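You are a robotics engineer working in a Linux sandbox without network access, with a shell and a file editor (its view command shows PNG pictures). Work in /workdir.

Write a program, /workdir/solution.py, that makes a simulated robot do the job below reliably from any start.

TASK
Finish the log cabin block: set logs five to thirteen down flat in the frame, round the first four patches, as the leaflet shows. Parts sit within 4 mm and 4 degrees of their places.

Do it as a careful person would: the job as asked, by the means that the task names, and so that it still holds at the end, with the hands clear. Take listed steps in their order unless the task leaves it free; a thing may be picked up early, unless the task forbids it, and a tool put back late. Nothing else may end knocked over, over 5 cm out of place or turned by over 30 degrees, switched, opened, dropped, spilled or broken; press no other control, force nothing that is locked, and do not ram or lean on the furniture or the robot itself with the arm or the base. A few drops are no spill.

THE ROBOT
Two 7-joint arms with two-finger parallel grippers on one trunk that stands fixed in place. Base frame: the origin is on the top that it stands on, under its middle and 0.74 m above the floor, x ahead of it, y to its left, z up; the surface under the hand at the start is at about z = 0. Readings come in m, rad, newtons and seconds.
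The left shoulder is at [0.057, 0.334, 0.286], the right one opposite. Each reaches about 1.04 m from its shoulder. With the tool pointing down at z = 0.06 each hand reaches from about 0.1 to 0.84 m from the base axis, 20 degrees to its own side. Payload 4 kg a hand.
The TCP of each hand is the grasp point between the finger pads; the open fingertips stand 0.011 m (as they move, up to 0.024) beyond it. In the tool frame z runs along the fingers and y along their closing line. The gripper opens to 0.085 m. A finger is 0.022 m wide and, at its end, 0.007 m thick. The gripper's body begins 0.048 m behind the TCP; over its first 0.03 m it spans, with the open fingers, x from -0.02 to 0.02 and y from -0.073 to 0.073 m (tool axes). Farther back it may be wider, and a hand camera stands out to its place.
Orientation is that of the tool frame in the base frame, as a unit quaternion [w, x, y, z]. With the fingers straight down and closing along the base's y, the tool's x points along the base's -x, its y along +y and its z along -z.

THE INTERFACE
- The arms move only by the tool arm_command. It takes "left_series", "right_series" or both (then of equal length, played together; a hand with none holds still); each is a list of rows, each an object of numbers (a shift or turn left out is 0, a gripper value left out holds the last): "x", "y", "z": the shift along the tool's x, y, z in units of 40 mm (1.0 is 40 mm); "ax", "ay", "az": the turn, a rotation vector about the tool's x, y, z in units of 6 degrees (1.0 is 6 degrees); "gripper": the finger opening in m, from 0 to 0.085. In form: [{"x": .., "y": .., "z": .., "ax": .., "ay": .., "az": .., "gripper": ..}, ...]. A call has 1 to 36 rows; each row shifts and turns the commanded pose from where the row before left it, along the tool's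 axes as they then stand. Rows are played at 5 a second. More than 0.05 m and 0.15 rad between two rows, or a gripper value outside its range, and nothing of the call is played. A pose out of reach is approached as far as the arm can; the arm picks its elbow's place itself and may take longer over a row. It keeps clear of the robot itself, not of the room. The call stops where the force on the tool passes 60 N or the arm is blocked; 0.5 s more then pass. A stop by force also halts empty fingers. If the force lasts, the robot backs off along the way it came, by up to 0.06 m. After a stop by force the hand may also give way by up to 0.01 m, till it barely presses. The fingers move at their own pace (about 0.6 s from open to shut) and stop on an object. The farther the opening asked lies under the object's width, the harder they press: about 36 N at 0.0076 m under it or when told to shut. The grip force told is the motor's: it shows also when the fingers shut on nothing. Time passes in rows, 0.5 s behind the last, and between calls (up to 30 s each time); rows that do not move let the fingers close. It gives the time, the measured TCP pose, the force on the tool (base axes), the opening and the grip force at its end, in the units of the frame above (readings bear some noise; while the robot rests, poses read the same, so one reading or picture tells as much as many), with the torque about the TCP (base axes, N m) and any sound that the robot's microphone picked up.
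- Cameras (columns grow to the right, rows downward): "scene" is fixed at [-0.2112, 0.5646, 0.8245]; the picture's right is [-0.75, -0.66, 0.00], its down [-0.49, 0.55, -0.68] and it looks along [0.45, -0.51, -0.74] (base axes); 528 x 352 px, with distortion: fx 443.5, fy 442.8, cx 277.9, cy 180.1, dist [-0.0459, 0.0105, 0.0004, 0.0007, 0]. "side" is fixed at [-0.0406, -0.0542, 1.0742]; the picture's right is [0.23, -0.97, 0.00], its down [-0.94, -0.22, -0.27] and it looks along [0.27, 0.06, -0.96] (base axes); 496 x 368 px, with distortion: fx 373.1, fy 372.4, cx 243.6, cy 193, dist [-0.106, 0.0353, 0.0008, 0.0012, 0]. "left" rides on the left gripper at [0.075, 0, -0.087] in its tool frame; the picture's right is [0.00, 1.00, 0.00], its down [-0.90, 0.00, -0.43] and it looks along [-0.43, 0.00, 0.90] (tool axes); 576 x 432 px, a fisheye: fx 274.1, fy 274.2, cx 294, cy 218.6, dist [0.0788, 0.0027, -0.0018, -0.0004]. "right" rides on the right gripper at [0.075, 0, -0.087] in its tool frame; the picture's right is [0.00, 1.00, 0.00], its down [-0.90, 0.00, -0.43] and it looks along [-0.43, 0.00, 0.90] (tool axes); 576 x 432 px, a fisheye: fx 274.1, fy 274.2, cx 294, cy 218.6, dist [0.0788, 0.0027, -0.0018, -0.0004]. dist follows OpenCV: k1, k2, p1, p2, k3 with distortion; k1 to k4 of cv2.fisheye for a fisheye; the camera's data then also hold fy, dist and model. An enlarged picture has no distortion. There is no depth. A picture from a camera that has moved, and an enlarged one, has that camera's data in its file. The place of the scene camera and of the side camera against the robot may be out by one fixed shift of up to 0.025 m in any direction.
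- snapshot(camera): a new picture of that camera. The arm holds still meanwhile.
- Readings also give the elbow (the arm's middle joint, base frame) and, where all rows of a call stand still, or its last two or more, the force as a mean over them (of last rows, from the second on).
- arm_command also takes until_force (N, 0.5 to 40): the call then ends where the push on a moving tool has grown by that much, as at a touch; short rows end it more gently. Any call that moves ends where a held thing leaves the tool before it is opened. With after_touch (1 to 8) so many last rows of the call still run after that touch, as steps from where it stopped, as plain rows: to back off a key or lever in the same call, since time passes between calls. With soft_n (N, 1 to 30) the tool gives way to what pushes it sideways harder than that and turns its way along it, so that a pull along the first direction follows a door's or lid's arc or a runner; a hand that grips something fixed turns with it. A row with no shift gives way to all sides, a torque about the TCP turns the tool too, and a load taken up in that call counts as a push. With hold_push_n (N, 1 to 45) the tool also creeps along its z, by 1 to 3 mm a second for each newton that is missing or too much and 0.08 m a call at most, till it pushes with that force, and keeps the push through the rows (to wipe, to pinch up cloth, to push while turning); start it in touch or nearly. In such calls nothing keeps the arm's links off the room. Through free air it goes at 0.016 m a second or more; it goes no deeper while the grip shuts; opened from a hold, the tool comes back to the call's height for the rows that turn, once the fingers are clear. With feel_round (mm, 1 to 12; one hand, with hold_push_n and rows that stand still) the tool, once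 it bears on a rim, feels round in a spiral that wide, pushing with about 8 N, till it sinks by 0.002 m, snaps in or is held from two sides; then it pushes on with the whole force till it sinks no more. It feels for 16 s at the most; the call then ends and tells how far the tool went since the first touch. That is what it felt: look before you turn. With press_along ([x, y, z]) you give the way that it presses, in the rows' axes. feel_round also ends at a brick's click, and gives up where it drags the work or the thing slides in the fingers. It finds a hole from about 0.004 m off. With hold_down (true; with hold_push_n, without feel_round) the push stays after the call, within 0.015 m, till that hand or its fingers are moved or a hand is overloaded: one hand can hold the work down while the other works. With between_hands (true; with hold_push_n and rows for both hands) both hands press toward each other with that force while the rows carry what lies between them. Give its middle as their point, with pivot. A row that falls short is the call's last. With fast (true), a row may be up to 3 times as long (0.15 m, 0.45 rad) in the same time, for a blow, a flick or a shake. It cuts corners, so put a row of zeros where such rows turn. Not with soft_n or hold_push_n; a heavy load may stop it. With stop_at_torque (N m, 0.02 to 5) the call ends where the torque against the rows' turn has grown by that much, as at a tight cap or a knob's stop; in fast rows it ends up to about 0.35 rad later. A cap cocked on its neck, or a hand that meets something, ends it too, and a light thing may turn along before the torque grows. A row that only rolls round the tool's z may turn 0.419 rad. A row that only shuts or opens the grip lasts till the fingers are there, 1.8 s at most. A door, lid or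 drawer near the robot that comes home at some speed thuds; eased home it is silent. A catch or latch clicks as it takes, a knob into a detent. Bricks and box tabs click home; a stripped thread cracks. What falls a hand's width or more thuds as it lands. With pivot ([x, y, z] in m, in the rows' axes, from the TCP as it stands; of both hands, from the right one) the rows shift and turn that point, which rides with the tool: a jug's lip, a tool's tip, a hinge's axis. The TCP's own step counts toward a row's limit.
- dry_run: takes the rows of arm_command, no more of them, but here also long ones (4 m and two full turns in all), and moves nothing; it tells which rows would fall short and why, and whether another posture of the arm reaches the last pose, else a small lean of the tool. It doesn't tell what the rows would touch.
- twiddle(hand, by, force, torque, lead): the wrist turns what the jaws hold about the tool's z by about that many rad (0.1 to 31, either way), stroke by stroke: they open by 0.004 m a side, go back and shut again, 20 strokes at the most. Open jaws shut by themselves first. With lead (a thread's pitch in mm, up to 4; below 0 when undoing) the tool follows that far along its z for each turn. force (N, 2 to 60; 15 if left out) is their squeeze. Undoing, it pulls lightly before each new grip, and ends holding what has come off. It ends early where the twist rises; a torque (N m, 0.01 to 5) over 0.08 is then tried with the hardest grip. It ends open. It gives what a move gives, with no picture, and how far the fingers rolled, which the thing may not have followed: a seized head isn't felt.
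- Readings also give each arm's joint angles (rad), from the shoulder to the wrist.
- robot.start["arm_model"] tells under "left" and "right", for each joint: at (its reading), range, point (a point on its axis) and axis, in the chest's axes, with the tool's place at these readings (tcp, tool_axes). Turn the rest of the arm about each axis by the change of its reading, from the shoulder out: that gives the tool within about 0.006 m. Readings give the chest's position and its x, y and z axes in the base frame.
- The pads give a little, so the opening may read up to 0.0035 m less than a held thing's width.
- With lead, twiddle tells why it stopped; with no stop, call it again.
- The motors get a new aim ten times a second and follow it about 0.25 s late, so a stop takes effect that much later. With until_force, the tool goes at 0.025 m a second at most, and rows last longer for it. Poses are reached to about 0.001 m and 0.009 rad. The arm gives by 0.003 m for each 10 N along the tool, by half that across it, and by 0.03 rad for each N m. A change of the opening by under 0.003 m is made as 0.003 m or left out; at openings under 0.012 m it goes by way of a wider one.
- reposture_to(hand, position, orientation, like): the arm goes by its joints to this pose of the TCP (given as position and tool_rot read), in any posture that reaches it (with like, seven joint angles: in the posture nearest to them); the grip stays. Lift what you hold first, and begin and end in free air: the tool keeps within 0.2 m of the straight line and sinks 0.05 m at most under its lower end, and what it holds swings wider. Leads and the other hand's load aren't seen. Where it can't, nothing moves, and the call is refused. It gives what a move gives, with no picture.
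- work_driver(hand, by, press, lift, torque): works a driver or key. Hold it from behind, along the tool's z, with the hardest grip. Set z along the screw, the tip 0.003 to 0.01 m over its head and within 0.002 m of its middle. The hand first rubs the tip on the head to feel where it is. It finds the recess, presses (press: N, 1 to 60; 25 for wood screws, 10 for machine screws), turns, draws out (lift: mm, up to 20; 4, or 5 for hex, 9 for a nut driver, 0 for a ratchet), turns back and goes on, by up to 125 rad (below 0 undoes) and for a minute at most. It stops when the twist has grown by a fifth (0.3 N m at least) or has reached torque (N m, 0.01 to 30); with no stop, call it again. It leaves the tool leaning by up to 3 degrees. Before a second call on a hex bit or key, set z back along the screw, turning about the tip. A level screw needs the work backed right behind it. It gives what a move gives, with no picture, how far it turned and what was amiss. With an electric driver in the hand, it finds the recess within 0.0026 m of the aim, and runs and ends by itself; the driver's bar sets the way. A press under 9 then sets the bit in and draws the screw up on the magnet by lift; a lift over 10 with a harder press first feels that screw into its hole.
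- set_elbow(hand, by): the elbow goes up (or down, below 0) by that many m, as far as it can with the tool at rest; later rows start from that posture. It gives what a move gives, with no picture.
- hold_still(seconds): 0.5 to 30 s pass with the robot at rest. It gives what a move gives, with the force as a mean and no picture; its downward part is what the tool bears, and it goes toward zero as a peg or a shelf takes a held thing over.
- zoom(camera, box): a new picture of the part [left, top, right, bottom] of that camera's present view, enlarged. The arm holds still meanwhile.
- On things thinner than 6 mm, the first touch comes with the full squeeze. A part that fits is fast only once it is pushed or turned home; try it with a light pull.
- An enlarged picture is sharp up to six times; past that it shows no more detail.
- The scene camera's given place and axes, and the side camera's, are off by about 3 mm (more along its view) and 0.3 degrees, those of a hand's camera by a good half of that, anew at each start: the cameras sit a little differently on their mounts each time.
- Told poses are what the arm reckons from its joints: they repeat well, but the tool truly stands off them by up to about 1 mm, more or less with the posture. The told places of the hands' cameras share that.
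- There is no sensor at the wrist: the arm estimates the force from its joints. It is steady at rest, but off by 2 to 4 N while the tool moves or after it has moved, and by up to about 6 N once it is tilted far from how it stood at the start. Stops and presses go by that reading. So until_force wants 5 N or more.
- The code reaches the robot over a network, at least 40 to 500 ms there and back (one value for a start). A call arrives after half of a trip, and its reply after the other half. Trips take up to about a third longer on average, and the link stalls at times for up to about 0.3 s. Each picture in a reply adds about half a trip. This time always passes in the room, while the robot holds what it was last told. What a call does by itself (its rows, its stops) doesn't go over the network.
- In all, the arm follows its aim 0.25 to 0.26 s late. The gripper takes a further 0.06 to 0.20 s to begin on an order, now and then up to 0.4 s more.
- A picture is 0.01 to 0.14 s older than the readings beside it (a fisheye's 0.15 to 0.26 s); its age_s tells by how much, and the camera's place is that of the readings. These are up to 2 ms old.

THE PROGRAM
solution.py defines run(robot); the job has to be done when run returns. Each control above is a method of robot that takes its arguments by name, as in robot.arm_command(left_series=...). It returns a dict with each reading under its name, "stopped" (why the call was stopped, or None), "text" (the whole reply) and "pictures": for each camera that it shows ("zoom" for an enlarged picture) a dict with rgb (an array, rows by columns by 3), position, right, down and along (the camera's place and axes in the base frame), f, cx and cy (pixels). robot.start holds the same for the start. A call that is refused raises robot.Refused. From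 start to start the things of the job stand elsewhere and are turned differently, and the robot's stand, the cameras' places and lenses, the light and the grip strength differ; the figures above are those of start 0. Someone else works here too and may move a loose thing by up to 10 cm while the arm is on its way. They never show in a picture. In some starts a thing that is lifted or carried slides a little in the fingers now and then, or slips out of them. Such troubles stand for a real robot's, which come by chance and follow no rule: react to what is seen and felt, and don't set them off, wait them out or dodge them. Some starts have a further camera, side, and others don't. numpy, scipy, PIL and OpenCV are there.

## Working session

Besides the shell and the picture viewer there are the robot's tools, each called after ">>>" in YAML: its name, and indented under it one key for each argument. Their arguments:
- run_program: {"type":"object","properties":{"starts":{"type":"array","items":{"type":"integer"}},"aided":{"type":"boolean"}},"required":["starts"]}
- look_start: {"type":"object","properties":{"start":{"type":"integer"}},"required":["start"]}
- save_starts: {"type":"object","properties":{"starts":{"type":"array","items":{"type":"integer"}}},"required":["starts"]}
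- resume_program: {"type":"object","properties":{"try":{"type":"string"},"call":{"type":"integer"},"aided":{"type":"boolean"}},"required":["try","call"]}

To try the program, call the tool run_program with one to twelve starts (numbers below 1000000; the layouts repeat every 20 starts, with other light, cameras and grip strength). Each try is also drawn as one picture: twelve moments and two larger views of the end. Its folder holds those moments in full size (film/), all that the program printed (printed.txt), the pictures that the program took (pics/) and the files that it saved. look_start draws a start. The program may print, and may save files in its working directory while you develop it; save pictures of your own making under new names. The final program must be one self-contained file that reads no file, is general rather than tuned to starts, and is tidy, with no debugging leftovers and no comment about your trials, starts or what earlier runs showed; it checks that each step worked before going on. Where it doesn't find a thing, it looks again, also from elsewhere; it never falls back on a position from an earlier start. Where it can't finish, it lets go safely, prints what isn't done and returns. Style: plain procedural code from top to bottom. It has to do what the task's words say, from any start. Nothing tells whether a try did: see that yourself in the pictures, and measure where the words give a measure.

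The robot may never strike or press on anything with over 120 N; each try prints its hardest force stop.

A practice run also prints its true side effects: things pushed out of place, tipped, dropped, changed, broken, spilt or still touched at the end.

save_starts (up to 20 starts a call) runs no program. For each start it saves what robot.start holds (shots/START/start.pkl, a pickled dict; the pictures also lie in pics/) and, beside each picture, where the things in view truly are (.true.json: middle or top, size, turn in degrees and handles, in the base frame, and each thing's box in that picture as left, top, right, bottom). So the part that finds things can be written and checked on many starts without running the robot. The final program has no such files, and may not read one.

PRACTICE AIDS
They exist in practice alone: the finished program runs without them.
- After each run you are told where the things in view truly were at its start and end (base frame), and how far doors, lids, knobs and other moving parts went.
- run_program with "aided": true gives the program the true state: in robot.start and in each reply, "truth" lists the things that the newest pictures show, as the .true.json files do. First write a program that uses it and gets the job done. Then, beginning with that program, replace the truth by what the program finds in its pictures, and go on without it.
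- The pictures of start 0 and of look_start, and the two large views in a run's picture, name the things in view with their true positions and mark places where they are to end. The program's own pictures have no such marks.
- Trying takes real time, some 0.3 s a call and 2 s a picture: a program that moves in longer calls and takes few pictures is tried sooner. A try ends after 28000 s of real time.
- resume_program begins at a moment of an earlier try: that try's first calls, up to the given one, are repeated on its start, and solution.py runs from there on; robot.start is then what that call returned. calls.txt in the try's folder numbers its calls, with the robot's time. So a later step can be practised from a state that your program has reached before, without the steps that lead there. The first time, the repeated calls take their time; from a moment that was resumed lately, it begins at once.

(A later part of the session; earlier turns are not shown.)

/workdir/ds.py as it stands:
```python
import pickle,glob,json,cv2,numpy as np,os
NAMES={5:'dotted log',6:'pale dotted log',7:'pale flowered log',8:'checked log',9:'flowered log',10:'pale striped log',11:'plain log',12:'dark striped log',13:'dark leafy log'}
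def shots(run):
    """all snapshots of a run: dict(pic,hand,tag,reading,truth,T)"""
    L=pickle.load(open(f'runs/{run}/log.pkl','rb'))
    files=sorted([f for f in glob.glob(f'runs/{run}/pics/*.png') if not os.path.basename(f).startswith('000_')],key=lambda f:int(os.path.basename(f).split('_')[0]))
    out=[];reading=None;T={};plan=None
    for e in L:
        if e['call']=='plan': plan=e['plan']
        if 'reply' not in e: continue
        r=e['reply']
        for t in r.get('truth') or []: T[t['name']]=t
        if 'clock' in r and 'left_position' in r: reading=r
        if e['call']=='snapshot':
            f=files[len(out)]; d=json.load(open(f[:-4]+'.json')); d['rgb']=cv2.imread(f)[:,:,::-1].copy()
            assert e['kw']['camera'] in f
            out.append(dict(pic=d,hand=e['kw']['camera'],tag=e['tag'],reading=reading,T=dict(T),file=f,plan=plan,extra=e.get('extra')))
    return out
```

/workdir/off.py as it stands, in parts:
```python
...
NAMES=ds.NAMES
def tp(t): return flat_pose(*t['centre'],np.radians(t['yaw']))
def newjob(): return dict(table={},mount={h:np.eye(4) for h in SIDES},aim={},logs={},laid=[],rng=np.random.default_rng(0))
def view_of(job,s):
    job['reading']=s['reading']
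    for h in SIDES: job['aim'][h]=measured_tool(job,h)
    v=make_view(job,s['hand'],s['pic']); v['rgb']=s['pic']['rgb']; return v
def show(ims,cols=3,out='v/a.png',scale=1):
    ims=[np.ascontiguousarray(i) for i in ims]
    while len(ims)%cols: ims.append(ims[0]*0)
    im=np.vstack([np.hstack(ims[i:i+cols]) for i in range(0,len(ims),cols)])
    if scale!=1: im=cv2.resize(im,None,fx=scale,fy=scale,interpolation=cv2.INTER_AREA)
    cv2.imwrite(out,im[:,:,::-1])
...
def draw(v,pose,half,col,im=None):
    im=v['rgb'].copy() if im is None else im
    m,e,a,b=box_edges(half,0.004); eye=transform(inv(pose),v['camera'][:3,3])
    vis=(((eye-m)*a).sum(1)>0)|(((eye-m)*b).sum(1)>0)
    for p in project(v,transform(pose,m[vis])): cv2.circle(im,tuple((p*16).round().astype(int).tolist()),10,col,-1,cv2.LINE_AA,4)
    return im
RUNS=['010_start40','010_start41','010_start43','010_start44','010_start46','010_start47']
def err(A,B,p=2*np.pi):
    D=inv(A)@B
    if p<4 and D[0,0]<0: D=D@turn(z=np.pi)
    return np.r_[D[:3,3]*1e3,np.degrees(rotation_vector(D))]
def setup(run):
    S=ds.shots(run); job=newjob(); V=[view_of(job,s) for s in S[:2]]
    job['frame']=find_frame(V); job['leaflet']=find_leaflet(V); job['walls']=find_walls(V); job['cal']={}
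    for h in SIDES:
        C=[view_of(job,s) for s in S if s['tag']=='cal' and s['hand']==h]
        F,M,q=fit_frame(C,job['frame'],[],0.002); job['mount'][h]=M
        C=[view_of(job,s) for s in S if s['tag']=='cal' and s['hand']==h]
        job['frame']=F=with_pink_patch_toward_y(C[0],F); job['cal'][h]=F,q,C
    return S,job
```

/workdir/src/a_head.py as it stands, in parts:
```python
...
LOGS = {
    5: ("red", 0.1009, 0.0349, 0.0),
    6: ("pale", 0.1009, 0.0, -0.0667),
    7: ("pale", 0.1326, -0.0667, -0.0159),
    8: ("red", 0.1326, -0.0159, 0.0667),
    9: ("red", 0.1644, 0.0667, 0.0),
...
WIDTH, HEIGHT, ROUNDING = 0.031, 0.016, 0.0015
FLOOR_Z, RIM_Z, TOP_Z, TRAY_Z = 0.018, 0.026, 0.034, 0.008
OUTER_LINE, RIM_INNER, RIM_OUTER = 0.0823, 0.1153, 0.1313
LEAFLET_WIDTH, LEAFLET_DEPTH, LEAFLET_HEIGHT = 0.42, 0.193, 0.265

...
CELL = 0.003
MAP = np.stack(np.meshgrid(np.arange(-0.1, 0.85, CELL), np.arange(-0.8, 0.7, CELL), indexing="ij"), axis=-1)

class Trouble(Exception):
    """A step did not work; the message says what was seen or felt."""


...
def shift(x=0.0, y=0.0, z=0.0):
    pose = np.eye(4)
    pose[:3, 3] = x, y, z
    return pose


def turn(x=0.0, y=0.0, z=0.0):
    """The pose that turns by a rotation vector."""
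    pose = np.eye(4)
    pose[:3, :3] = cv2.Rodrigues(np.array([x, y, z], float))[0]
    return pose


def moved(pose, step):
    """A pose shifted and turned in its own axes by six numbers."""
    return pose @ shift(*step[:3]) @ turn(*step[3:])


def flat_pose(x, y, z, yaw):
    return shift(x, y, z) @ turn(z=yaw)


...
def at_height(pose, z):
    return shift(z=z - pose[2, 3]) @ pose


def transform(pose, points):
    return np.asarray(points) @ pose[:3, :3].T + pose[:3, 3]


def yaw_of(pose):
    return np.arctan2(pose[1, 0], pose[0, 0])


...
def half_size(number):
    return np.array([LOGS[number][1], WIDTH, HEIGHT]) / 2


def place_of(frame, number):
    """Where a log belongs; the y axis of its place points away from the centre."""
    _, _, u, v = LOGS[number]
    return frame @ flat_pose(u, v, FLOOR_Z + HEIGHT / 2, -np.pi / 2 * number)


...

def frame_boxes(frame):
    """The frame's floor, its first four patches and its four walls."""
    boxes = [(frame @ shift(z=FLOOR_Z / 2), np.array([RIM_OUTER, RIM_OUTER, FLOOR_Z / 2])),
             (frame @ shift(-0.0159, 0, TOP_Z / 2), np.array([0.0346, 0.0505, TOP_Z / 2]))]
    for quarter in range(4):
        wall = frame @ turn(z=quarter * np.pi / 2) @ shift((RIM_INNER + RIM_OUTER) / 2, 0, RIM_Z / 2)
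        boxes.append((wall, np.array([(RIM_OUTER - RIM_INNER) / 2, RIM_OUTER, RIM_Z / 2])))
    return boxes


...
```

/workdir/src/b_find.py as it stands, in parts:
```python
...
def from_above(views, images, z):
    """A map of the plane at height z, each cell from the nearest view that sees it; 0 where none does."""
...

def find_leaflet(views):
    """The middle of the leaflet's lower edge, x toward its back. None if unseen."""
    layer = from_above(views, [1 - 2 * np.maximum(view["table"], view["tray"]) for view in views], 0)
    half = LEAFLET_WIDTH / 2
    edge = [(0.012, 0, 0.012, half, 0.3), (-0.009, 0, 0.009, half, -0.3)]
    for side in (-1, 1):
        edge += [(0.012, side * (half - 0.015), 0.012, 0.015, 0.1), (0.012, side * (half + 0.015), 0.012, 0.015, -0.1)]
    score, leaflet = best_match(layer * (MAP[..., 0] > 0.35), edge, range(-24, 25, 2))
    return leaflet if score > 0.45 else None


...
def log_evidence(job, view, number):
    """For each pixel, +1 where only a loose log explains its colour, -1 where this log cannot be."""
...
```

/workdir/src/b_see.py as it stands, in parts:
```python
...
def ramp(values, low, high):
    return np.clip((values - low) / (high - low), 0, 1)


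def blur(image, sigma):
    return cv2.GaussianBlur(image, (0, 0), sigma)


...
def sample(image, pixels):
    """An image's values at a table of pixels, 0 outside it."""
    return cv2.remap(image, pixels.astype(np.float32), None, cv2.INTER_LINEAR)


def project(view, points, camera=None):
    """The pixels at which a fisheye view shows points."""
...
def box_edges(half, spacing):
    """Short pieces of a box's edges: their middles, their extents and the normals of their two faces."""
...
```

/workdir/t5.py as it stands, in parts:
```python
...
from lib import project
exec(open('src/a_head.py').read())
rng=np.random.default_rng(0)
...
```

```bash
cd /workdir && cat >> src/b_fit.py <<'E'


# ---------------------------------------------------------------- measuring a log

def outline_fields(job, view, number):
    """Two images that score a log's outline.

    The flow of the first out of an outline is the sum of the colour evidence inside it.
    The second holds the direction and strength of edges.
    """
    evidence = log_evidence(job, view, number)
    down, right = np.meshgrid(*(2 * np.pi * np.fft.fftfreq(size) for size in (640, 768)), indexing="ij")
    spectrum = np.fft.fft2(evidence - 0, (640, 768))
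    spectrum[0, 0], squared = 0, np.maximum(down ** 2 + right ** 2, 1e-12)
    flow = [np.fft.ifft2(-1j * wave * spectrum / squared).real + evidence.sum() / spectrum.size * place / 2
            for wave, place in zip((right, down), np.indices(spectrum.shape)[::-1])]
    tones = view["tones"] * np.float32([0.7, 0.7, 1])
    across, upright = (cv2.Sobel(tones, -1, *order) / 8 for order in ((1, 0), (0, 1)))
    tensor = np.dstack([(a * b).sum(axis=-1) for a, b in ((across, across), (across, upright), (upright, upright))])
    strength = blur(tensor[..., 0] + tensor[..., 2], 3) + 0.012 ** 2
    return np.dstack(flow).astype(np.float32), tensor / strength[..., None] * view["seen"][..., None]


def outline_scores(view, fields, edges, poses):
    """For each pose of a log, the colour evidence inside its outline plus the support of its edges, in pixels."""
    middles, extents, faces_a, faces_b = edges
    axes, origins = poses[:, :3, :3], poses[:, None, :3, 3]
    to_eye = (view["camera"][:3, 3] - origins) @ axes - middles
    sees_a, sees_b = (np.sum(to_eye * faces, axis=-1) > 0 for faces in (faces_a, faces_b))
    start, end = (project(view, (middles + side * extents) @ axes.transpose(0, 2, 1) + origins) for side in (-0.5, 0.5))
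    normal_x, normal_y = (end - start)[..., 1], (start - end)[..., 0]
    pixels = (start + end) / 2
    flow = sample(fields[0], np.clip(pixels, 0, [767, 639]))
    inside = (flow[..., 0] * normal_x + flow[..., 1] * normal_y) * (1.0 * sees_a - sees_b)
    xx, xy, yy = sample(fields[1], pixels).transpose(2, 0, 1)
    support = np.sqrt(np.maximum(xx * normal_x ** 2 + 2 * xy * normal_x * normal_y + yy * normal_y ** 2, 0))
    return np.sum(inside + 3 * support * (sees_a | sees_b), axis=1)


def fit_log(job, views, number, guess, spread, tries=600):
    """The log's pose near a guess that fits the views best, and its score.

    Spread holds how far the pose may be off along and about the guess's own axes.
    """
    edges = box_edges(half_size(number) - 0.0004, 0.005)
    fields = [outline_fields(job, view, number) for view in views]
    random = np.random.default_rng(0)

    def poses_for(steps):
        poses = np.tile(np.eye(4), (len(steps), 1, 1))
        poses[:, :3, 3] = (steps * spread)[:, :3]
        poses[:, :3, :3] = Rotation.from_rotvec((steps * spread)[:, 3:]).as_matrix()
        return guess @ poses

    def scores_for(steps):
        fit = sum(outline_scores(view, field, edges, poses_for(steps)) for view, field in zip(views, fields))
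        return fit - 10 * np.sum(steps ** 2, axis=1)

    steps = random.normal(size=(tries, 6)) * random.uniform(0.2, 1.2, (tries, 1))
    scores = scores_for(steps)
    for size in np.geomspace(0.3, 0.003, 20):
        best = np.argsort(-scores)[:25]
        a, b, c = steps[random.choice(best, (3, 150))]
        new = a + 0.7 * (b - c) + size * random.normal(size=a.shape) * random.uniform(size=a.shape) ** 2
        steps, scores = np.vstack([steps[best], new]), np.r_[scores[best], scores_for(new)]
    return poses_for(steps)[scores.argmax()], scores.max()
E
cat > t10.py <<'E'
exec(open('off.py').read())
rng=np.random.default_rng(1)
kind=sys.argv[1]; R=[]; ims=[]
def state(job,s,n):
    T=s['T']; job['laid']=[k for k in LOGS if k!=n and abs(T[NAMES[k]]['centre'][2]-0.026)<0.002 and norm(place_of(tp(T['block frame']),k)[:2,3]-T[NAMES[k]]['centre'][:2])<0.005]
    if norm(job['frame'][:2,3]-T['block frame']['centre'][:2])>0.003: job['frame']=at_height(tp(T['block frame']),0)
for run in RUNS:
    S,job=setup(run)
    for s in S:
        if not s['tag'].endswith(kind): continue
        n=int(s['tag'].split()[0]); t=s['T'][NAMES[n]]
        if t['tilt']>0: continue
        state(job,s,n); v=view_of(job,s); P=tp(t); t0=time.time()
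        g=moved(P,rng.normal(size=6)*[.004,.004,.003,0,0,.06])
        Q,sc=fit_log(job,[v],n,g,np.array([.008,.008,.006,.1,.05,.1])); e=err(P,Q); R.append(e)
        if (abs(e)>[1.5,1.5,2,6,1.5,1]).any(): print(run,s['tag'],e,round(sc)); ims.append(draw(v,Q,half_size(n),(0,255,255)))
R=np.array(R); print(len(R),'mean',R.mean(0),'std',R.std(0),'time',time.time()-t0)
if ims: show(ims[:6])
E
python3 t10.py hover; python3 t10.py laid
```

```text
010_start40 5 hover [ 61.6    2.18 137.11  98.24 -42.25  58.39] 185818
010_start40 6 hover [ 38.76 -17.14 143.35 -26.81 -69.43  -4.55] 82511
010_start40 6 hover [ 23.2  -79.62  62.48   1.49  -1.01   0.44] 10063
010_start40 7 hover [-38.25 -38.55  19.06  12.3    3.41  -2.4 ] 11450
010_start40 8 hover [-91.59   1.44  56.77  30.33 -28.55 -51.2 ] 16524
010_start40 9 hover [-88.64  -4.49  67.03  22.13  -2.81 -58.6 ] 21252
010_start40 9 hover [-54.44   8.2  107.17  80.04  67.98 -50.69] 170173
010_start40 10 hover [ 20.13 -42.17  76.17 -60.76   5.26 -29.46] 19182
010_start40 11 hover [-14.81 -45.9   52.95  -0.84  10.77  10.59] 18935
010_start40 12 hover [ 49.87  48.46  59.83 -22.03  -0.31 -34.2 ] 19141
010_start40 13 hover [  50.11   37.03   84.89 -102.3    -8.43  -75.37] 202940
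010_start41 5 hover [ 79.87 -24.45 101.24   5.95 -43.33 -56.9 ] 18973
010_start41 6 hover [-109.24  -15.32  139.67  -66.98  -30.58  -29.02] 54746
010_start41 7 hover [-60.   -47.83  75.87 -58.77   3.76  36.51] 21104
010_start41 8 hover [ 43.91  -0.98 128.83  95.18 -35.27  61.56] 210500
010_start41 8 hover [-19.52 -27.45  74.63  34.03 -11.93  34.29] 12016
010_start41 8 hover [ 39.7   45.55  37.94   2.3  -27.98  22.58] 11567
010_start41 8 hover [-61.08 -19.15 108.18  22.35  44.85 -43.39] 43618
010_start41 9 hover [ 51.42 -82.09  62.93   0.13  -5.97 -14.53] 15546
010_start41 10 hover [-63.36 -54.13  54.05   1.13 -24.06 -27.78] 19794
010_start41 11 hover [-26.63   2.21 101.33 -71.74  44.87  42.17] 190063
010_start41 12 hover [-61.23 -61.09  58.19 -47.4   -4.57 -21.97] 18115
010_start41 13 hover [  35.29   -4.43   89.87 -125.81  -35.5   -72.55] 214887
010_start43 5 hover [ 59.03  29.24  51.05 -27.02   7.88 -13.77] 12901
010_start43 6 hover [-37.19 -44.32  63.66   0.88 -23.46 -30.02] 12108
010_start43 7 hover [ 46.86 -43.7   18.96 -38.34  -6.29   2.47] 11268
010_start43 8 hover [ 14.08  48.27  98.79  73.84 -38.02  37.6 ] 17516
010_start43 9 hover [ 37.14 -53.78  41.17  12.13   0.79  11.09] 16892
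010_start43 10 hover [ 43.89 -44.45  45.29  18.57  12.09  18.42] 18099
010_start43 11 hover [ -7.72  -4.29 140.58 -81.23 -16.98 -12.9 ] 183905
010_start43 12 hover [ 24.71  24.95 127.36 -26.68  39.87  25.11] 68582
010_start43 13 hover [ 19.75  22.29  59.63  63.23 -42.47  42.63] 25342
010_start44 5 hover [75.32 -1.21 50.46 29.97 10.32 41.06] 11931
010_start44 6 hover [ 31.89 -55.74  59.74  14.43   7.16  24.56] 12377
010_start44 7 hover [ 23.93 -30.8   20.5   20.62   6.    -1.29] 10341
010_start44 8 hover [ 27.36 -77.24  45.6    6.04  -0.28  -9.06] 12180
010_start44 9 hover [ 21.42 -27.61  69.37 -43.82 -42.16 -30.12] 17096
010_start44 10 hover [ 20.48  66.25 103.3   -8.37  -9.27 -27.89] 25845
010_start44 11 hover [-31.95 -58.7   47.78 -11.69   6.29  21.69] 18797
010_start44 12 hover [-33.44  50.44  50.28   1.05  32.39 -31.79] 16377
010_start44 13 hover [ 20.56 -36.99  66.23  16.02  -8.75 -13.02] 22882
010_start46 5 hover [ 38.51  -3.22 180.49 -56.57 118.22 -97.98] 153595
010_start46 6 hover [ 42.99 -57.86  44.56   7.43   9.75  32.63] 9654
010_start46 7 hover [-61.33 -35.83  33.35  -1.6    2.45   0.35] 15639
010_start46 8 hover [ 51.75 -38.79  26.27 -31.95   3.38  12.48] 12539
010_start46 8 hover [ 37.54 -41.71  37.82 -39.05  -7.2  -15.34] 12236
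010_start46 9 hover [ 12.26  30.45  59.65  -1.39 -19.12   3.81] 16814
010_start46 10 hover [-16.53  40.95  68.15  20.28  40.36 -16.1 ] 18195
010_start46 11 hover [ -3.04 -28.19  82.68 -38.34  28.6   11.53] 32650
010_start46 12 hover [-29.37 -57.02  38.27  -2.7   23.97  15.43] 16977
010_start46 13 hover [ 19.51  30.55  42.12  29.86 -41.82  34.14] 18678
010_start46 13 hover [104.79 -11.28 176.03   5.77 -20.73 -53.93] 202116
010_start47 5 hover [ 44.01 -67.03  60.06 -10.51 -19.75 -57.62] 10756
010_start47 6 hover [ 51.49  23.33  88.16  -1.6  -33.59  -3.66] 15186
010_start47 7 hover [ 40.44 -56.67  88.49 -48.57 -18.97  28.87] 23657
010_start47 8 hover [ 30.74 -60.82  33.36 -48.11   8.17  14.1 ] 11933
010_start47 9 hover [29.33 22.53 76.17 33.36 26.34 20.68] 18231
010_start47 10 hover [-42.1  -61.63  56.35   4.   -13.4  -21.24] 19366
010_start47 11 hover [-16.81 -38.34  63.62  21.98  -9.31  30.36] 18642
010_start47 12 hover [-17.38 -38.38  62.31  15.47  35.18 -15.79] 26762
010_start47 13 hover [110.98  30.34 122.5   55.87  66.   -24.47] 88030
61 mean [  9.66 -17.63  73.77  -4.01  -1.27  -5.79] std [47.56 37.96 36.75 43.55 31.48 34.64] time 0.356433629989624
010_start40 5 laid [ 52.8   -7.03 132.01  -6.43 -24.15  54.9 ] 41057
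010_start40 6 laid [ 30.13  29.11  61.4   -2.44 -11.92  61.93] 4991
010_start40 7 laid [ 0.15  0.73  6.08 -4.98  0.6   0.01] 2776
010_start40 9 laid [-36.3   33.83  89.81  60.79 -12.33 -22.9 ] 24671
010_start40 10 laid [ 19.29  18.44  98.27   7.72 -46.09 -20.66] 15089
010_start40 11 laid [-29.05 -24.59 104.1  -18.08  64.07   3.82] 179780
010_start40 12 laid [  2.38   2.59 167.26   5.18 -36.02  -6.71] 186068
010_start40 13 laid [ 14.67  32.93 163.09 -95.88  12.63 -20.38] 177985
010_start41 5 laid [ 44.51  54.07  85.25   9.24 -17.32   5.45] 16158
010_start41 6 laid [-3.78  1.4  11.6  -4.98 -0.69  0.37] 2262
010_start41 7 laid [-1.74 -1.77 -0.35 -5.27 -0.03 -0.03] 2510
010_start41 9 laid [ 46.76 -46.53  35.67   8.08  -6.24 -21.98] 11259
010_start41 10 laid [-97.25  15.41  82.85   4.48 -56.14 -33.77] 22457
010_start41 13 laid [139.76  -5.89  95.17 -47.52   5.77  35.39] 33084
010_start43 5 laid [ 59.84 -24.1  153.2  -54.53 -55.14  26.27] 198046
010_start43 6 laid [-4.17 60.98 21.53 -5.33  1.38 -0.02] 4326
010_start43 7 laid [ 2.06  2.21  7.73  5.44 -4.51  0.05] 2710
010_start43 8 laid [ 34.32  22.91  83.24   5.89 -29.93   6.4 ] 19291
010_start43 9 laid [ 60.64 -52.08  63.04 -51.2   -2.85 -32.59] 19256
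010_start43 10 laid [ 43.12  39.04 109.03 -23.79 -51.95 -50.48] 47392
010_start43 11 laid [20.82 40.79  4.34 -5.9  -3.78 13.56] 11792
010_start43 12 laid [-19.15  59.6   54.05  -9.69  41.32  20.13] 14215
010_start43 13 laid [ 33.81  -4.62  64.79 -83.72 -21.44 -72.63] 24822
010_start44 5 laid [ 70.73 -62.82  71.45  -8.38 -43.59  -6.29] 11363
010_start44 6 laid [  5.48 -56.91  33.4  -11.76   0.95   0.75] 4594
010_start44 7 laid [-0.7  -0.62  8.91 -5.23 -0.07 -0.24] 2953
010_start44 8 laid [ 48.2  -58.89  52.82 -12.53 -18.8  -12.94] 14031
010_start44 9 laid [ -1.85 -20.43 188.47  20.43   3.48   7.19] 192884
010_start44 10 laid [ 29.62   0.02  86.75  61.76 -44.53  47.63] 18560
010_start44 11 laid [-65.94  34.85  96.87 -10.08  45.22  51.43] 38389
010_start44 12 laid [-48.23 -68.22  27.08   6.21 -25.93 -13.89] 13182
010_start44 13 laid [  7.73  26.81  70.55   1.33 -30.33   6.68] 25681
010_start46 5 laid [ 31.31 -54.72  61.46 -42.31   5.88  51.14] 10851
010_start46 6 laid [ 38.65 -33.38 144.77  32.1  -42.02  52.01] 47283
010_start46 7 laid [-53.51  20.76  38.54  17.34  19.7  -54.52] 5306
010_start46 8 laid [ 34.41 -30.97  23.37  17.42  12.38  -4.38] 11090
010_start46 9 laid [ 47.4  -58.48  45.94 -44.49   8.78  43.44] 16393
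010_start46 10 laid [ -91.95   19.71  110.6  -140.82   21.25 -102.41] 150013
010_start46 11 laid [-33.98 -31.8  104.32  18.59  55.12 -37.94] 176064
010_start46 12 laid [-82.68 -17.14  98.31  26.27  84.31 -56.59] 189650
010_start46 13 laid [ -8.11 -30.85  61.81   8.02 -15.65  -1.35] 17750
010_start47 5 laid [ 35.7  -37.53  81.69  18.12  -9.71  23.34] 14415
010_start47 6 laid [ 24.97  46.34  32.35  28.84  -0.53 -33.57] 4500
010_start47 7 laid [ 2.11  2.49  8.33  5.26 -0.41  0.37] 2924
010_start47 8 laid [82.25 27.42 66.06  2.45 37.76 75.77] 16134
010_start47 9 laid [ 26.79 -50.31  37.94 -29.55  -1.41  20.22] 14847
010_start47 10 laid [  3.46  -8.58  72.58 -38.07  -6.02  13.95] 12999
010_start47 11 laid [-22.41 -39.93 113.62 110.27   8.08 -74.4 ] 170569
010_start47 12 laid [-23.43  33.66  51.26  -9.76 -12.57  -9.44] 19678
010_start47 13 laid [ 26.37 -42.34  54.45   0.74   1.85 -20.9 ] 18867
50 mean [ 9.92 -4.89 70.74 -5.81 -4.03 -1.78] std [44.35 35.56 45.34 38.58 29.34 36.34] time 0.35117149353027344
```

```bash
cd /workdir && sed -i 's/(1.0 \* sees_a - sees_b)/(1.0 * sees_b - sees_a)/' src/b_fit.py && python3 t10.py hover | tail -8; python3 t10.py laid | tail -16
```

```text
010_start46 13 hover [ 0.29 -0.33  2.18 -4.86 -1.15  0.48] 15696
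010_start47 5 hover [ 0.83 -0.93  4.49 -6.79 -1.12  0.14] 7992
010_start47 6 hover [ 0.76 -0.1   3.78 -4.8  -3.06  0.34] 8039
010_start47 8 hover [ 0.73 -0.96  2.42 -5.62 -1.07 -0.47] 9965
010_start47 9 hover [ 0.94  0.93  3.59  5.69 -2.83  0.11] 9184
010_start47 10 hover [-0.17  0.14  4.54 -5.77  2.89  0.08] 13419
010_start47 12 hover [0.16 0.76 2.49 6.78 1.48 0.1 ] 15515
61 mean [ 0.16 -0.14  3.37 -1.73 -0.36 -0.  ] std [0.95 0.65 1.28 5.55 2.04 0.34] time 0.3520634174346924
010_start44 13 laid [-0.56  0.43 10.67  5.39 -1.96 -0.42] 14312
010_start46 5 laid [ 0.2   0.53  1.38  6.02 -1.83 -0.11] 7479
010_start46 6 laid [ 3.61  0.59 10.43 -5.03  2.38 -0.57] 2136
010_start46 7 laid [ 0.6   0.35 -3.32  6.52  0.68 -0.29] 1937
010_start46 9 laid [ 0.89  0.69  2.1   5.16 -2.55 -0.41] 8138
010_start46 10 laid [ 0.39 -1.08  3.05 -5.88  2.75 -0.24] 3372
010_start46 11 laid [-0.29  0.79  1.79  4.63 -3.92 -0.07] 3772
010_start46 12 laid [0.42 1.53 4.86 4.84 3.83 0.16] 13157
010_start46 13 laid [ 0.42 -1.78  7.49 -5.1  -0.64  0.14] 14726
010_start47 6 laid [ 0.47  0.44 -0.69 -4.79 -3.45 -0.21] 2240
010_start47 7 laid [-0.2   0.29 -2.72 -5.32  2.12  0.37] 2494
010_start47 9 laid [ 1.18  0.35  1.98  5.24 -2.47 -0.23] 8615
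010_start47 10 laid [ 0.67 -1.03  1.42 -5.22  2.12  0.39] 3633
010_start47 12 laid [-0.36  1.53  7.97  5.94  5.37  0.28] 14446
010_start47 13 laid [-0.04 -1.08 12.7  -5.51 -6.56  0.23] 14629
50 mean [ 0.38 -0.11  2.82 -0.98 -0.37 -0.06] std [1.4  0.95 4.38 5.18 2.92 0.31] time 0.3643207550048828
```

```bash
cd /workdir && python3 - <<'E'
s=open('src/b_fit.py').read()
s=s.replace('''    sees_a, sees_b = (np.sum(to_eye * faces, axis=-1) > 0 for faces in (faces_a, faces_b))
''','''    facing_a, facing_b = (np.sum(to_eye * faces, axis=-1) / norm(to_eye, axis=-1) for faces in (faces_a, faces_b))
''')
s=s.replace("(1.0 * sees_b - sees_a)","(1.0 * (facing_b > 0) - (facing_a > 0))")
s=s.replace('''    xx, xy, yy = sample(fields[1], pixels).transpose(2, 0, 1)''','''    xx, xy, yy, seen = sample(fields[1], pixels).transpose(2, 0, 1)''')
s=s.replace('''    return np.sum(inside + 3 * support * (sees_a | sees_b), axis=1)''','''    support = (support - P[0] * np.hypot(normal_x, normal_y)) * seen * ramp(np.maximum(facing_a, facing_b), P[1], P[2])
    return np.sum(inside + P[3] * support, axis=1)''')
s=s.replace('''tensor / strength[..., None] * view["seen"][..., None]''','''np.dstack([tensor / strength[..., None], view["seen"]])''')
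s=s.replace("half_size(number) - 0.0004","half_size(number) - P[4]").replace("0.012 ** 2","P[5] ** 2")
open('src/b_fit.py','w').write(s)
s=open('t10.py').read()
s=s.replace("rng=np","P_=[0.7,0.05,0.3,3,0.0002,0.012]\nfor a in sys.argv[2:]:\n    i,x=a.split('='); P_[int(i)]=float(x)\nrng=np")
open('t10.py','w').write(s)
E
sed -i 's/P\[/P_[/g' src/b_fit.py; (python3 t10.py hover | tail -5) & (python3 t10.py laid | tail -12); wait
```

```text
010_start46 5 laid [-0.07  0.72 -0.48  8.46 -1.47  0.02] 6078
010_start46 6 laid [-0.56  0.96  7.6  -2.49  3.14 -1.11] 589
010_start46 7 laid [ 2.3  -0.5  -4.27 -1.32 -0.79 -0.44] 608
010_start46 12 laid [0.31 0.83 4.02 0.07 3.56 0.2 ] 10995
010_start46 13 laid [ 0.28 -1.01  6.56  0.95 -0.07  0.07] 12190
010_start47 5 laid [ 0.71 -1.39  0.22 -6.97 -0.95  0.05] 6059
010_start47 6 laid [ 0.26  1.02 -3.2   1.04 -2.23  0.17] 745
010_start47 7 laid [-0.2   1.11 -5.1   3.22  4.29  0.24] 725
010_start47 8 laid [-0.66 -0.17 -2.49  0.23  1.55 -0.03] 7724
010_start47 12 laid [-0.28  0.87  5.13  0.62  3.96  0.43] 11859
010_start47 13 laid [-0.02 -0.27  9.34  2.02 -4.92  0.59] 11882
50 mean [ 0.23 -0.02  0.16 -0.07 -0.1  -0.03] std [1.12 0.72 4.33 3.07 2.01 0.36] time 0.4320793151855469
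010_start47 5 hover [ 0.58 -1.14  3.05 -8.73 -0.98  0.11] 6592
010_start47 6 hover [ 0.7   0.39  1.72 -0.14 -2.63  0.4 ] 6489
010_start47 10 hover [-0.27  0.7   2.27  0.18  1.97 -0.05] 11083
010_start47 12 hover [0.31 0.91 1.37 8.27 1.29 0.01] 13201
61 mean [ 0.1   0.11  1.32  1.05 -0.   -0.01] std [0.79 0.5  1.32 4.42 1.51 0.33] time 0.4689490795135498
```

```bash
cd /workdir && python3 - <<'E'
s=open('src/b_fit.py').read()
a=s.index('def outline_fields')
s=s[:a]+'''def outline_fields(job, view, number):
    """Two images that score a log's outline in a view.

    The flow of the first out of an outline is the sum of the colour evidence inside it.
    The second holds the direction and strength of edges, and where the view is clear.
    """
    shape = 640, 768
    spectrum = np.fft.fft2(log_evidence(job, view, number), shape)
    waves = np.meshgrid(*(2 * np.pi * np.fft.fftfreq(size) for size in shape[::-1]))
    squared = np.maximum(waves[0] ** 2 + waves[1] ** 2, 1e-12)
    flow = [np.fft.ifft2(-1j * wave * spectrum / squared).real + spectrum[0, 0].real / spectrum.size * place / 2
            for wave, place in zip(waves, np.indices(shape)[::-1])]
    across, down = (cv2.Sobel(view["tones"] * np.float32([0.7, 0.7, 1]), -1, *order) / 8 for order in ((1, 0), (0, 1)))
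    tensor = np.dstack([(a * b).sum(axis=-1) for a, b in ((across, across), (across, down), (down, down))])
    strength = blur(tensor[..., 0] + tensor[..., 2], 3) + P_[5] ** 2
    return np.dstack(flow).astype(np.float32), np.dstack([tensor / strength[..., None], view["seen"]])


def outline_scores(view, fields, edges, poses):
    """For each pose of a log, the colour evidence inside its outline plus the support of its edges."""
    middles, extents, faces_a, faces_b = edges
    axes, origins = poses[:, :3, :3], poses[:, None, :3, 3]
    to_eye = (view["camera"][:3, 3] - origins) @ axes - middles
    facing_a, facing_b = (np.sum(to_eye * faces, axis=-1) / norm(to_eye, axis=-1) for faces in (faces_a, faces_b))
    start, end = (project(view, (middles + side * extents) @ axes.swapaxes(1, 2) + origins) for side in (-0.5, 0.5))
    pixels, normal_x, normal_y = (start + end) / 2, (end - start)[..., 1], (start - end)[..., 0]
    flow = sample(fields[0], np.clip(pixels, 0, [767, 639]))
    inside = (flow[..., 0] * normal_x + flow[..., 1] * normal_y) * (1.0 * (facing_b > 0) - (facing_a > 0))
    xx, xy, yy, seen = sample(fields[1], pixels).transpose(2, 0, 1)
    support = np.sqrt(np.maximum(xx * normal_x ** 2 + 2 * xy * normal_x * normal_y + yy * normal_y ** 2, 0))
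    support = (support - P_[0] * np.hypot(normal_x, normal_y)) * seen * ramp(np.maximum(facing_a, facing_b), P_[1], P_[2])
    return np.sum(inside + P_[3] * support, axis=1)


def height_map(boxes, centre):
    """The tops of boxes round a point, at a pixel a millimetre."""
    heights = np.zeros((500, 500), np.float32)
    for pose, half in sorted(boxes, key=lambda box: box[0][2, 3] + box[1][2]):
        corners = transform(pose, CORNERS * (half - [0.0015, 0.0015, 0]))
        outline = (corners[:, :2] - centre) * 1000 + 250
        cv2.fillConvexPoly(heights, cv2.convexHull(outline.round().astype(np.int32)), corners[:, 2].max())
    return heights


def fit_log(views, fields, number, guess, spread, supports=None):
    """The best score of a log's pose near a guess, and that pose.

    Spread holds how far it may be off: along, across, up, and in roll, pitch and yaw.
    With supports, a list of boxes, the log lies on them or on the table.
    """
    edges = box_edges(half_size(number) - P_[4], 0.005)
    level = flat_pose(*guess[:3, 3], yaw_of(guess))
    heights = height_map(supports or [], guess[:2, 3])
    random = np.random.default_rng(0)

    def poses_for(steps):
        poses = np.tile(np.eye(4), (len(steps), 1, 1))
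        poses[:, :3, 3] = (steps * spread)[:, :3]
        poses[:, :3, :3] = Rotation.from_euler("xyz", (steps * spread)[:, 3:]).as_matrix()
        poses = level @ poses @ inv(level) @ guess
        if supports:
            points = edges[0] @ poses[:, :3, :3].swapaxes(1, 2) + poses[:, None, :3, 3]
            under = sample(heights, (points[..., :2] - guess[:2, 3]) * 1000 + 250)
            poses[:, 2, 3] += (under - points[..., 2]).max(axis=1) + abs(steps[:, 2]) * spread[2] + P_[4]
        return poses

    def scores_for(steps):
        poses = poses_for(steps)
        fit = sum(outline_scores(view, field, edges, poses) for view, field in zip(views, fields))
        return fit - 10 * np.sum(steps ** 2, axis=1)

    count = int(np.clip(spread[0] * spread[1] * 6e6, 300, 3000))
    steps = random.normal(size=(count, 6)) * random.uniform(0.2, 1.2, (count, 1))
    scores = scores_for(steps)
    for size in np.geomspace(0.3, 0.003, 18):
        best = np.argsort(-scores)[:20]
        a, b, c = steps[random.choice(best, (3, 120))]
        new = a + 0.7 * (b - c) + size * random.normal(size=a.shape) * random.uniform(size=a.shape) ** 2
        steps, scores = np.vstack([steps[best], new]), np.r_[scores[best], scores_for(new)]
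    return scores.max(), poses_for(steps)[scores.argmax()]


def resting_fits(job, views, number, guess, reach):
    fields = [outline_fields(job, view, number) for view in views]
    level, supports = flat_pose(*guess[:3, 3], yaw_of(guess)), other_boxes(job, number)
    flat = np.array([reach, reach, 0, 0, 0, 12 * reach])
    return [fit_log(views, fields, number, start, spread, supports) for start, spread in (
        (level, flat), (level @ turn(x=np.pi / 2), flat), (level, flat + [0, 0, 0.001, 0.35, 0.1, 0]))]
'''
open('src/b_fit.py','w').write(s)

s=open('src/a_head.py').read()
a=s.index('def frame_boxes')
s=s[:a]+'''def walled_boxes(pose, half_x, half_y, wall, floor_z, rim_z):
    """The floor and the four walls of a frame or tray."""
    boxes = [(pose @ shift(z=floor_z / 2), np.array([half_x, half_y, floor_z / 2]))]
    for side in (-1, 1):
        boxes += [(pose @ shift(side * (half_x - wall / 2), 0, rim_z / 2), np.array([wall / 2, half_y, rim_z / 2])),
                  (pose @ shift(0, side * (half_y - wall / 2), rim_z / 2), np.array([half_x, wall / 2, rim_z / 2]))]
    return boxes


def cloth_boxes(job, but=None):
    """The first four patches, as one, and the known logs."""
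    logs = {**job["logs"], **{number: place_of(job["frame"], number) for number in job["laid"]}}
    patches = job["frame"] @ shift(-0.0159, 0, FLOOR_Z + HEIGHT / 2), np.array([0.0346, 0.0505, HEIGHT / 2])
    return [patches] + [(pose, half_size(number)) for number, pose in logs.items() if number != but]


def other_boxes(job, number):
    """All that a log may lie on or against."""
    boxes = walled_boxes(job["frame"], RIM_OUTER, RIM_OUTER, RIM_OUTER - RIM_INNER, FLOOR_Z, RIM_Z)
    for tray in job["trays"]:
        boxes += walled_boxes(tray, *TRAY_HALF, TRAY_WALL, TRAY_Z, TRAY_RIM_Z)
    return boxes + cloth_boxes(job, but=number)
'''
s=s.replace('FLOOR_Z, RIM_Z, TOP_Z, TRAY_Z = 0.018, 0.026, 0.034, 0.008','FLOOR_Z, RIM_Z, TOP_Z = 0.018, 0.026, 0.034')
s=s.replace('LEAFLET_WIDTH, LEAFLET_DEPTH','TRAY_HALF, TRAY_WALL, TRAY_Z, TRAY_RIM_Z = (0.13, 0.155), 0.006, 0.008, 0.011\nLEAFLET_WIDTH, LEAFLET_DEPTH',1)
s=s.replace('''

class Trouble''','''CORNERS = np.array(list(itertools.product((-1, 1), repeat=3)))


class Trouble''')
open('src/a_head.py','w').write(s)

s=open('src/b_find.py').read()
s=s.replace('def find_leaflet','''def find_trays(views):
    """The poses of the trays, from the outlines of their floors."""
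    floors = from_above(views, [view["tray"] for view in views], TRAY_Z) > 0.5
    trays = []
    for outline in cv2.findContours(floors.astype(np.uint8), cv2.RETR_EXTERNAL, cv2.CHAIN_APPROX_SIMPLE)[0]:
        corners = cv2.boxPoints(cv2.minAreaRect(outline))[:, ::-1] * CELL + MAP[0, 0]
        short, long = sorted([corners[1] - corners[0], corners[2] - corners[1]], key=norm)
        if norm([norm(short), norm(long)] - 2 * (np.array(TRAY_HALF) - TRAY_WALL)) < 0.04:
            trays.append(flat_pose(*corners.mean(axis=0), 0, np.arctan2(short[1], short[0])))
    return trays


def find_leaflet''')
open('src/b_find.py','w').write(s)
s=open('off.py').read()
s=s.replace("job['cal']={}","job['trays']=find_trays(V); job['cal']={}")
s=s.replace("RUNS=","""P_=[0.7,0.05,0.3,3,0.0002,0.012]
for a in sys.argv[1:]:
    if '=' in a: i,x=a.split('='); P_[int(i)]=float(x)
def state(job,s,n):
    T=s['T']; job['laid']=[k for k in LOGS if k!=n and abs(T[NAMES[k]]['centre'][2]-0.026)<0.002 and norm(place_of(tp(T['block frame']),k)[:2,3]-T[NAMES[k]]['centre'][:2])<0.005]
    job['logs']={k:tp(T[NAMES[k]]) for k in LOGS if k!=n and k not in job['laid']}
    if norm(job['frame'][:2,3]-T['block frame']['centre'][:2])>0.003: job['frame']=at_height(tp(T['block frame']),0)
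RUNS=""")
open('off.py','w').write(s)
E
cat > t10.py <<'E'
exec(open('off.py').read())
rng=np.random.default_rng(1)
kind=sys.argv[1]; reach=float(sys.argv[2]); R=[]; ims=[]; G=[]
for run in RUNS:
    S,job=setup(run)
    if kind=='hover': print(run,[err(min((at_height(tp(S[1]['T'][k+' log tray']),0) for k in('blue','teal')),key=lambda t:norm(t[:2,3]-p[:2,3])),p,np.pi)[[0,1,5]] for p in job['trays']])
    for s in S:
        if not s['tag'].endswith(kind): continue
        n=int(s['tag'].split()[0]); t=s['T'][NAMES[n]]
        if t['tilt']>0: continue
        state(job,s,n); v=view_of(job,s); P=tp(t); t0=time.time()
        g=moved(P,rng.normal(size=6)*[.6,.6,0,0,0,7]*reach)
        F=resting_fits(job,[v],n,g,reach); sc,Q=F[0]; e=err(P,Q); R.append(e); G.append([F[1][0]-sc,F[2][0]-sc])
        if (abs(e)>[1.5,1.5,2,6,1.5,1]).any() or max(G[-1])>250: print(run,s['tag'],e,round(sc),np.round(G[-1]),err(P,F[2][1])); ims.append(draw(v,F[2][1],half_size(n),(0,0,255),draw(v,Q,half_size(n),(0,255,255))))
R=np.array(R); print(len(R),'mean',R.mean(0),'std',R.std(0),'time',time.time()-t0,np.percentile(G,[50,90,100],axis=0).T.round().tolist())
if ims: show(ims[:6],out=f'v/{kind}.png')
E
(python3 t10.py hover 0.008| tail -15 >o1) & (python3 t10.py laid 0.008 | tail -15 >o2); wait; cat o1 o2
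```

```text
010_start40 13 laid [ 0.19 -0.74  0.06  0.    0.    0.06] 11667 [-5057.   263.] [-1.01  0.25 10.41  1.19 -5.08  0.51]
010_start41 6 laid [-2.25  0.87  0.23  0.    0.    0.33] 701 [-487.    1.] [-3.06  1.71  4.12  0.38  4.24 -0.47]
010_start41 7 laid [-1.78 -1.4   0.23  0.    0.   -0.15] 700 [-413.   94.] [-2.83 -0.3   5.9  -2.39  4.38  0.3 ]
010_start41 13 laid [0.7  0.75 8.4  0.   0.   0.08] 11674 [-5217.   956.] [  0.34   5.58  55.64  19.79 -24.02   6.37]
010_start43 7 laid [ 0.54  1.66  6.24  0.    0.   -0.43] 589 [-293.  115.] [  0.87  -2.12   7.44 -23.76  -1.39  -0.35]
010_start43 10 laid [-1.19  1.27  8.1   0.    0.   -0.18] 1138 [-526.  196.] [-1.34  1.1   9.7  -1.7   6.07 -0.25]
010_start43 13 laid [ 1.57 -1.11  0.33  0.    0.   -0.34] 11575 [-5105.   281.] [ 0.89 -0.95  9.65 -8.   -3.73 -0.43]
010_start44 5 laid [-0.36 -0.68  0.08  0.    0.   -1.13] 5872 [-2758.    21.] [ 0.64 -0.8   2.49 -0.01 -2.74 -0.79]
010_start44 7 laid [-0.84 -0.07  5.56  0.    0.   -0.24] 907 [-607.   16.] [-0.97 -0.05  6.56  1.19  1.98  0.01]
010_start44 12 laid [ 1.46 -1.48  0.08  0.    0.   -0.25] 10275 [-4396.   270.] [ 4.69 -0.71 11.7  -2.    1.83 -0.35]
010_start44 13 laid [-0.29 -1.06  6.57  0.    0.    0.32] 11745 [-5136.   169.] [-0.16  0.01  4.97  0.19 -2.44 -0.47]
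010_start47 7 laid [-0.06  1.87  4.47  0.    0.    0.36] 558 [-295.  105.] [  1.29  -1.74   8.69 -23.87   2.11   0.87]
010_start47 12 laid [-0.56  1.31  0.61  0.    0.    0.23] 11513 [-5104.   253.] [-0.16  0.62  6.52  0.03  3.46  0.3 ]
010_start47 13 laid [ 0.22 -0.13  7.57  0.    0.    0.64] 11660 [-5065.   246.] [-0.05 -0.49  9.42  0.16 -4.43  0.5 ]
50 mean [-0.1   0.04  1.4   0.    0.    0.01] std [1.91 0.81 2.46 0.   0.   0.33] time 0.9609136581420898 [[-2738.0, -396.0, -185.0], [32.0, 247.0, 956.0]]Traceback (most recent call last):
  File "/workdir/t10.py", line 6, in <module>
    if kind=='hover': print(run,[err(min((at_height(tp(S[1]['T'][k+' log tray']),0) for k in('blue','teal')),key=lambda t:norm(t[:2,3]-p[:2,3])),p,np.pi)[[0,1,5]] for p in job['trays']])
                                     ~~~^^^^^^^^^^^^^^^^^^^^^^^^^^^^^^^^^^^^^^^^^^^^^^^^^^^^^^^^^^^^^^^^^^^^^^^^^^^^^^^^^^^^^^^^^^^^^^^^^^^^^^^^
  File "/workdir/t10.py", line 6, in <genexpr>
    if kind=='hover': print(run,[err(min((at_height(tp(S[1]['T'][k+' log tray']),0) for k in('blue','teal')),key=lambda t:norm(t[:2,3]-p[:2,3])),p,np.pi)[[0,1,5]] for p in job['trays']])
                                                       ~~~~~~~~~^^^^^^^^^^^^^^^
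KeyError: 'blue log tray'
```

```bash
cd /workdir && cat > t7.py <<'E'
exec(open('off.py').read())
ims=[]
for run,t in zip(RUNS,['6 laid','7 laid','6 laid','7 laid','10 laid','7 laid']):
    S=ds.shots(run); job=newjob()
    for s in S[:2]: view_of(job,s)
    s=[s for s in S if s['tag']==t][-1]; v=view_of(job,s)
    w=blur(v['tones'][...,1].copy(),1.0); x=((w+0.02)/0.2*255).clip(0,255).astype(np.uint8)
    ims.append(np.dstack([x]*3)[:330,60:516])
show(ims)
E
python3 t7.py
```

```text
(no output)
```

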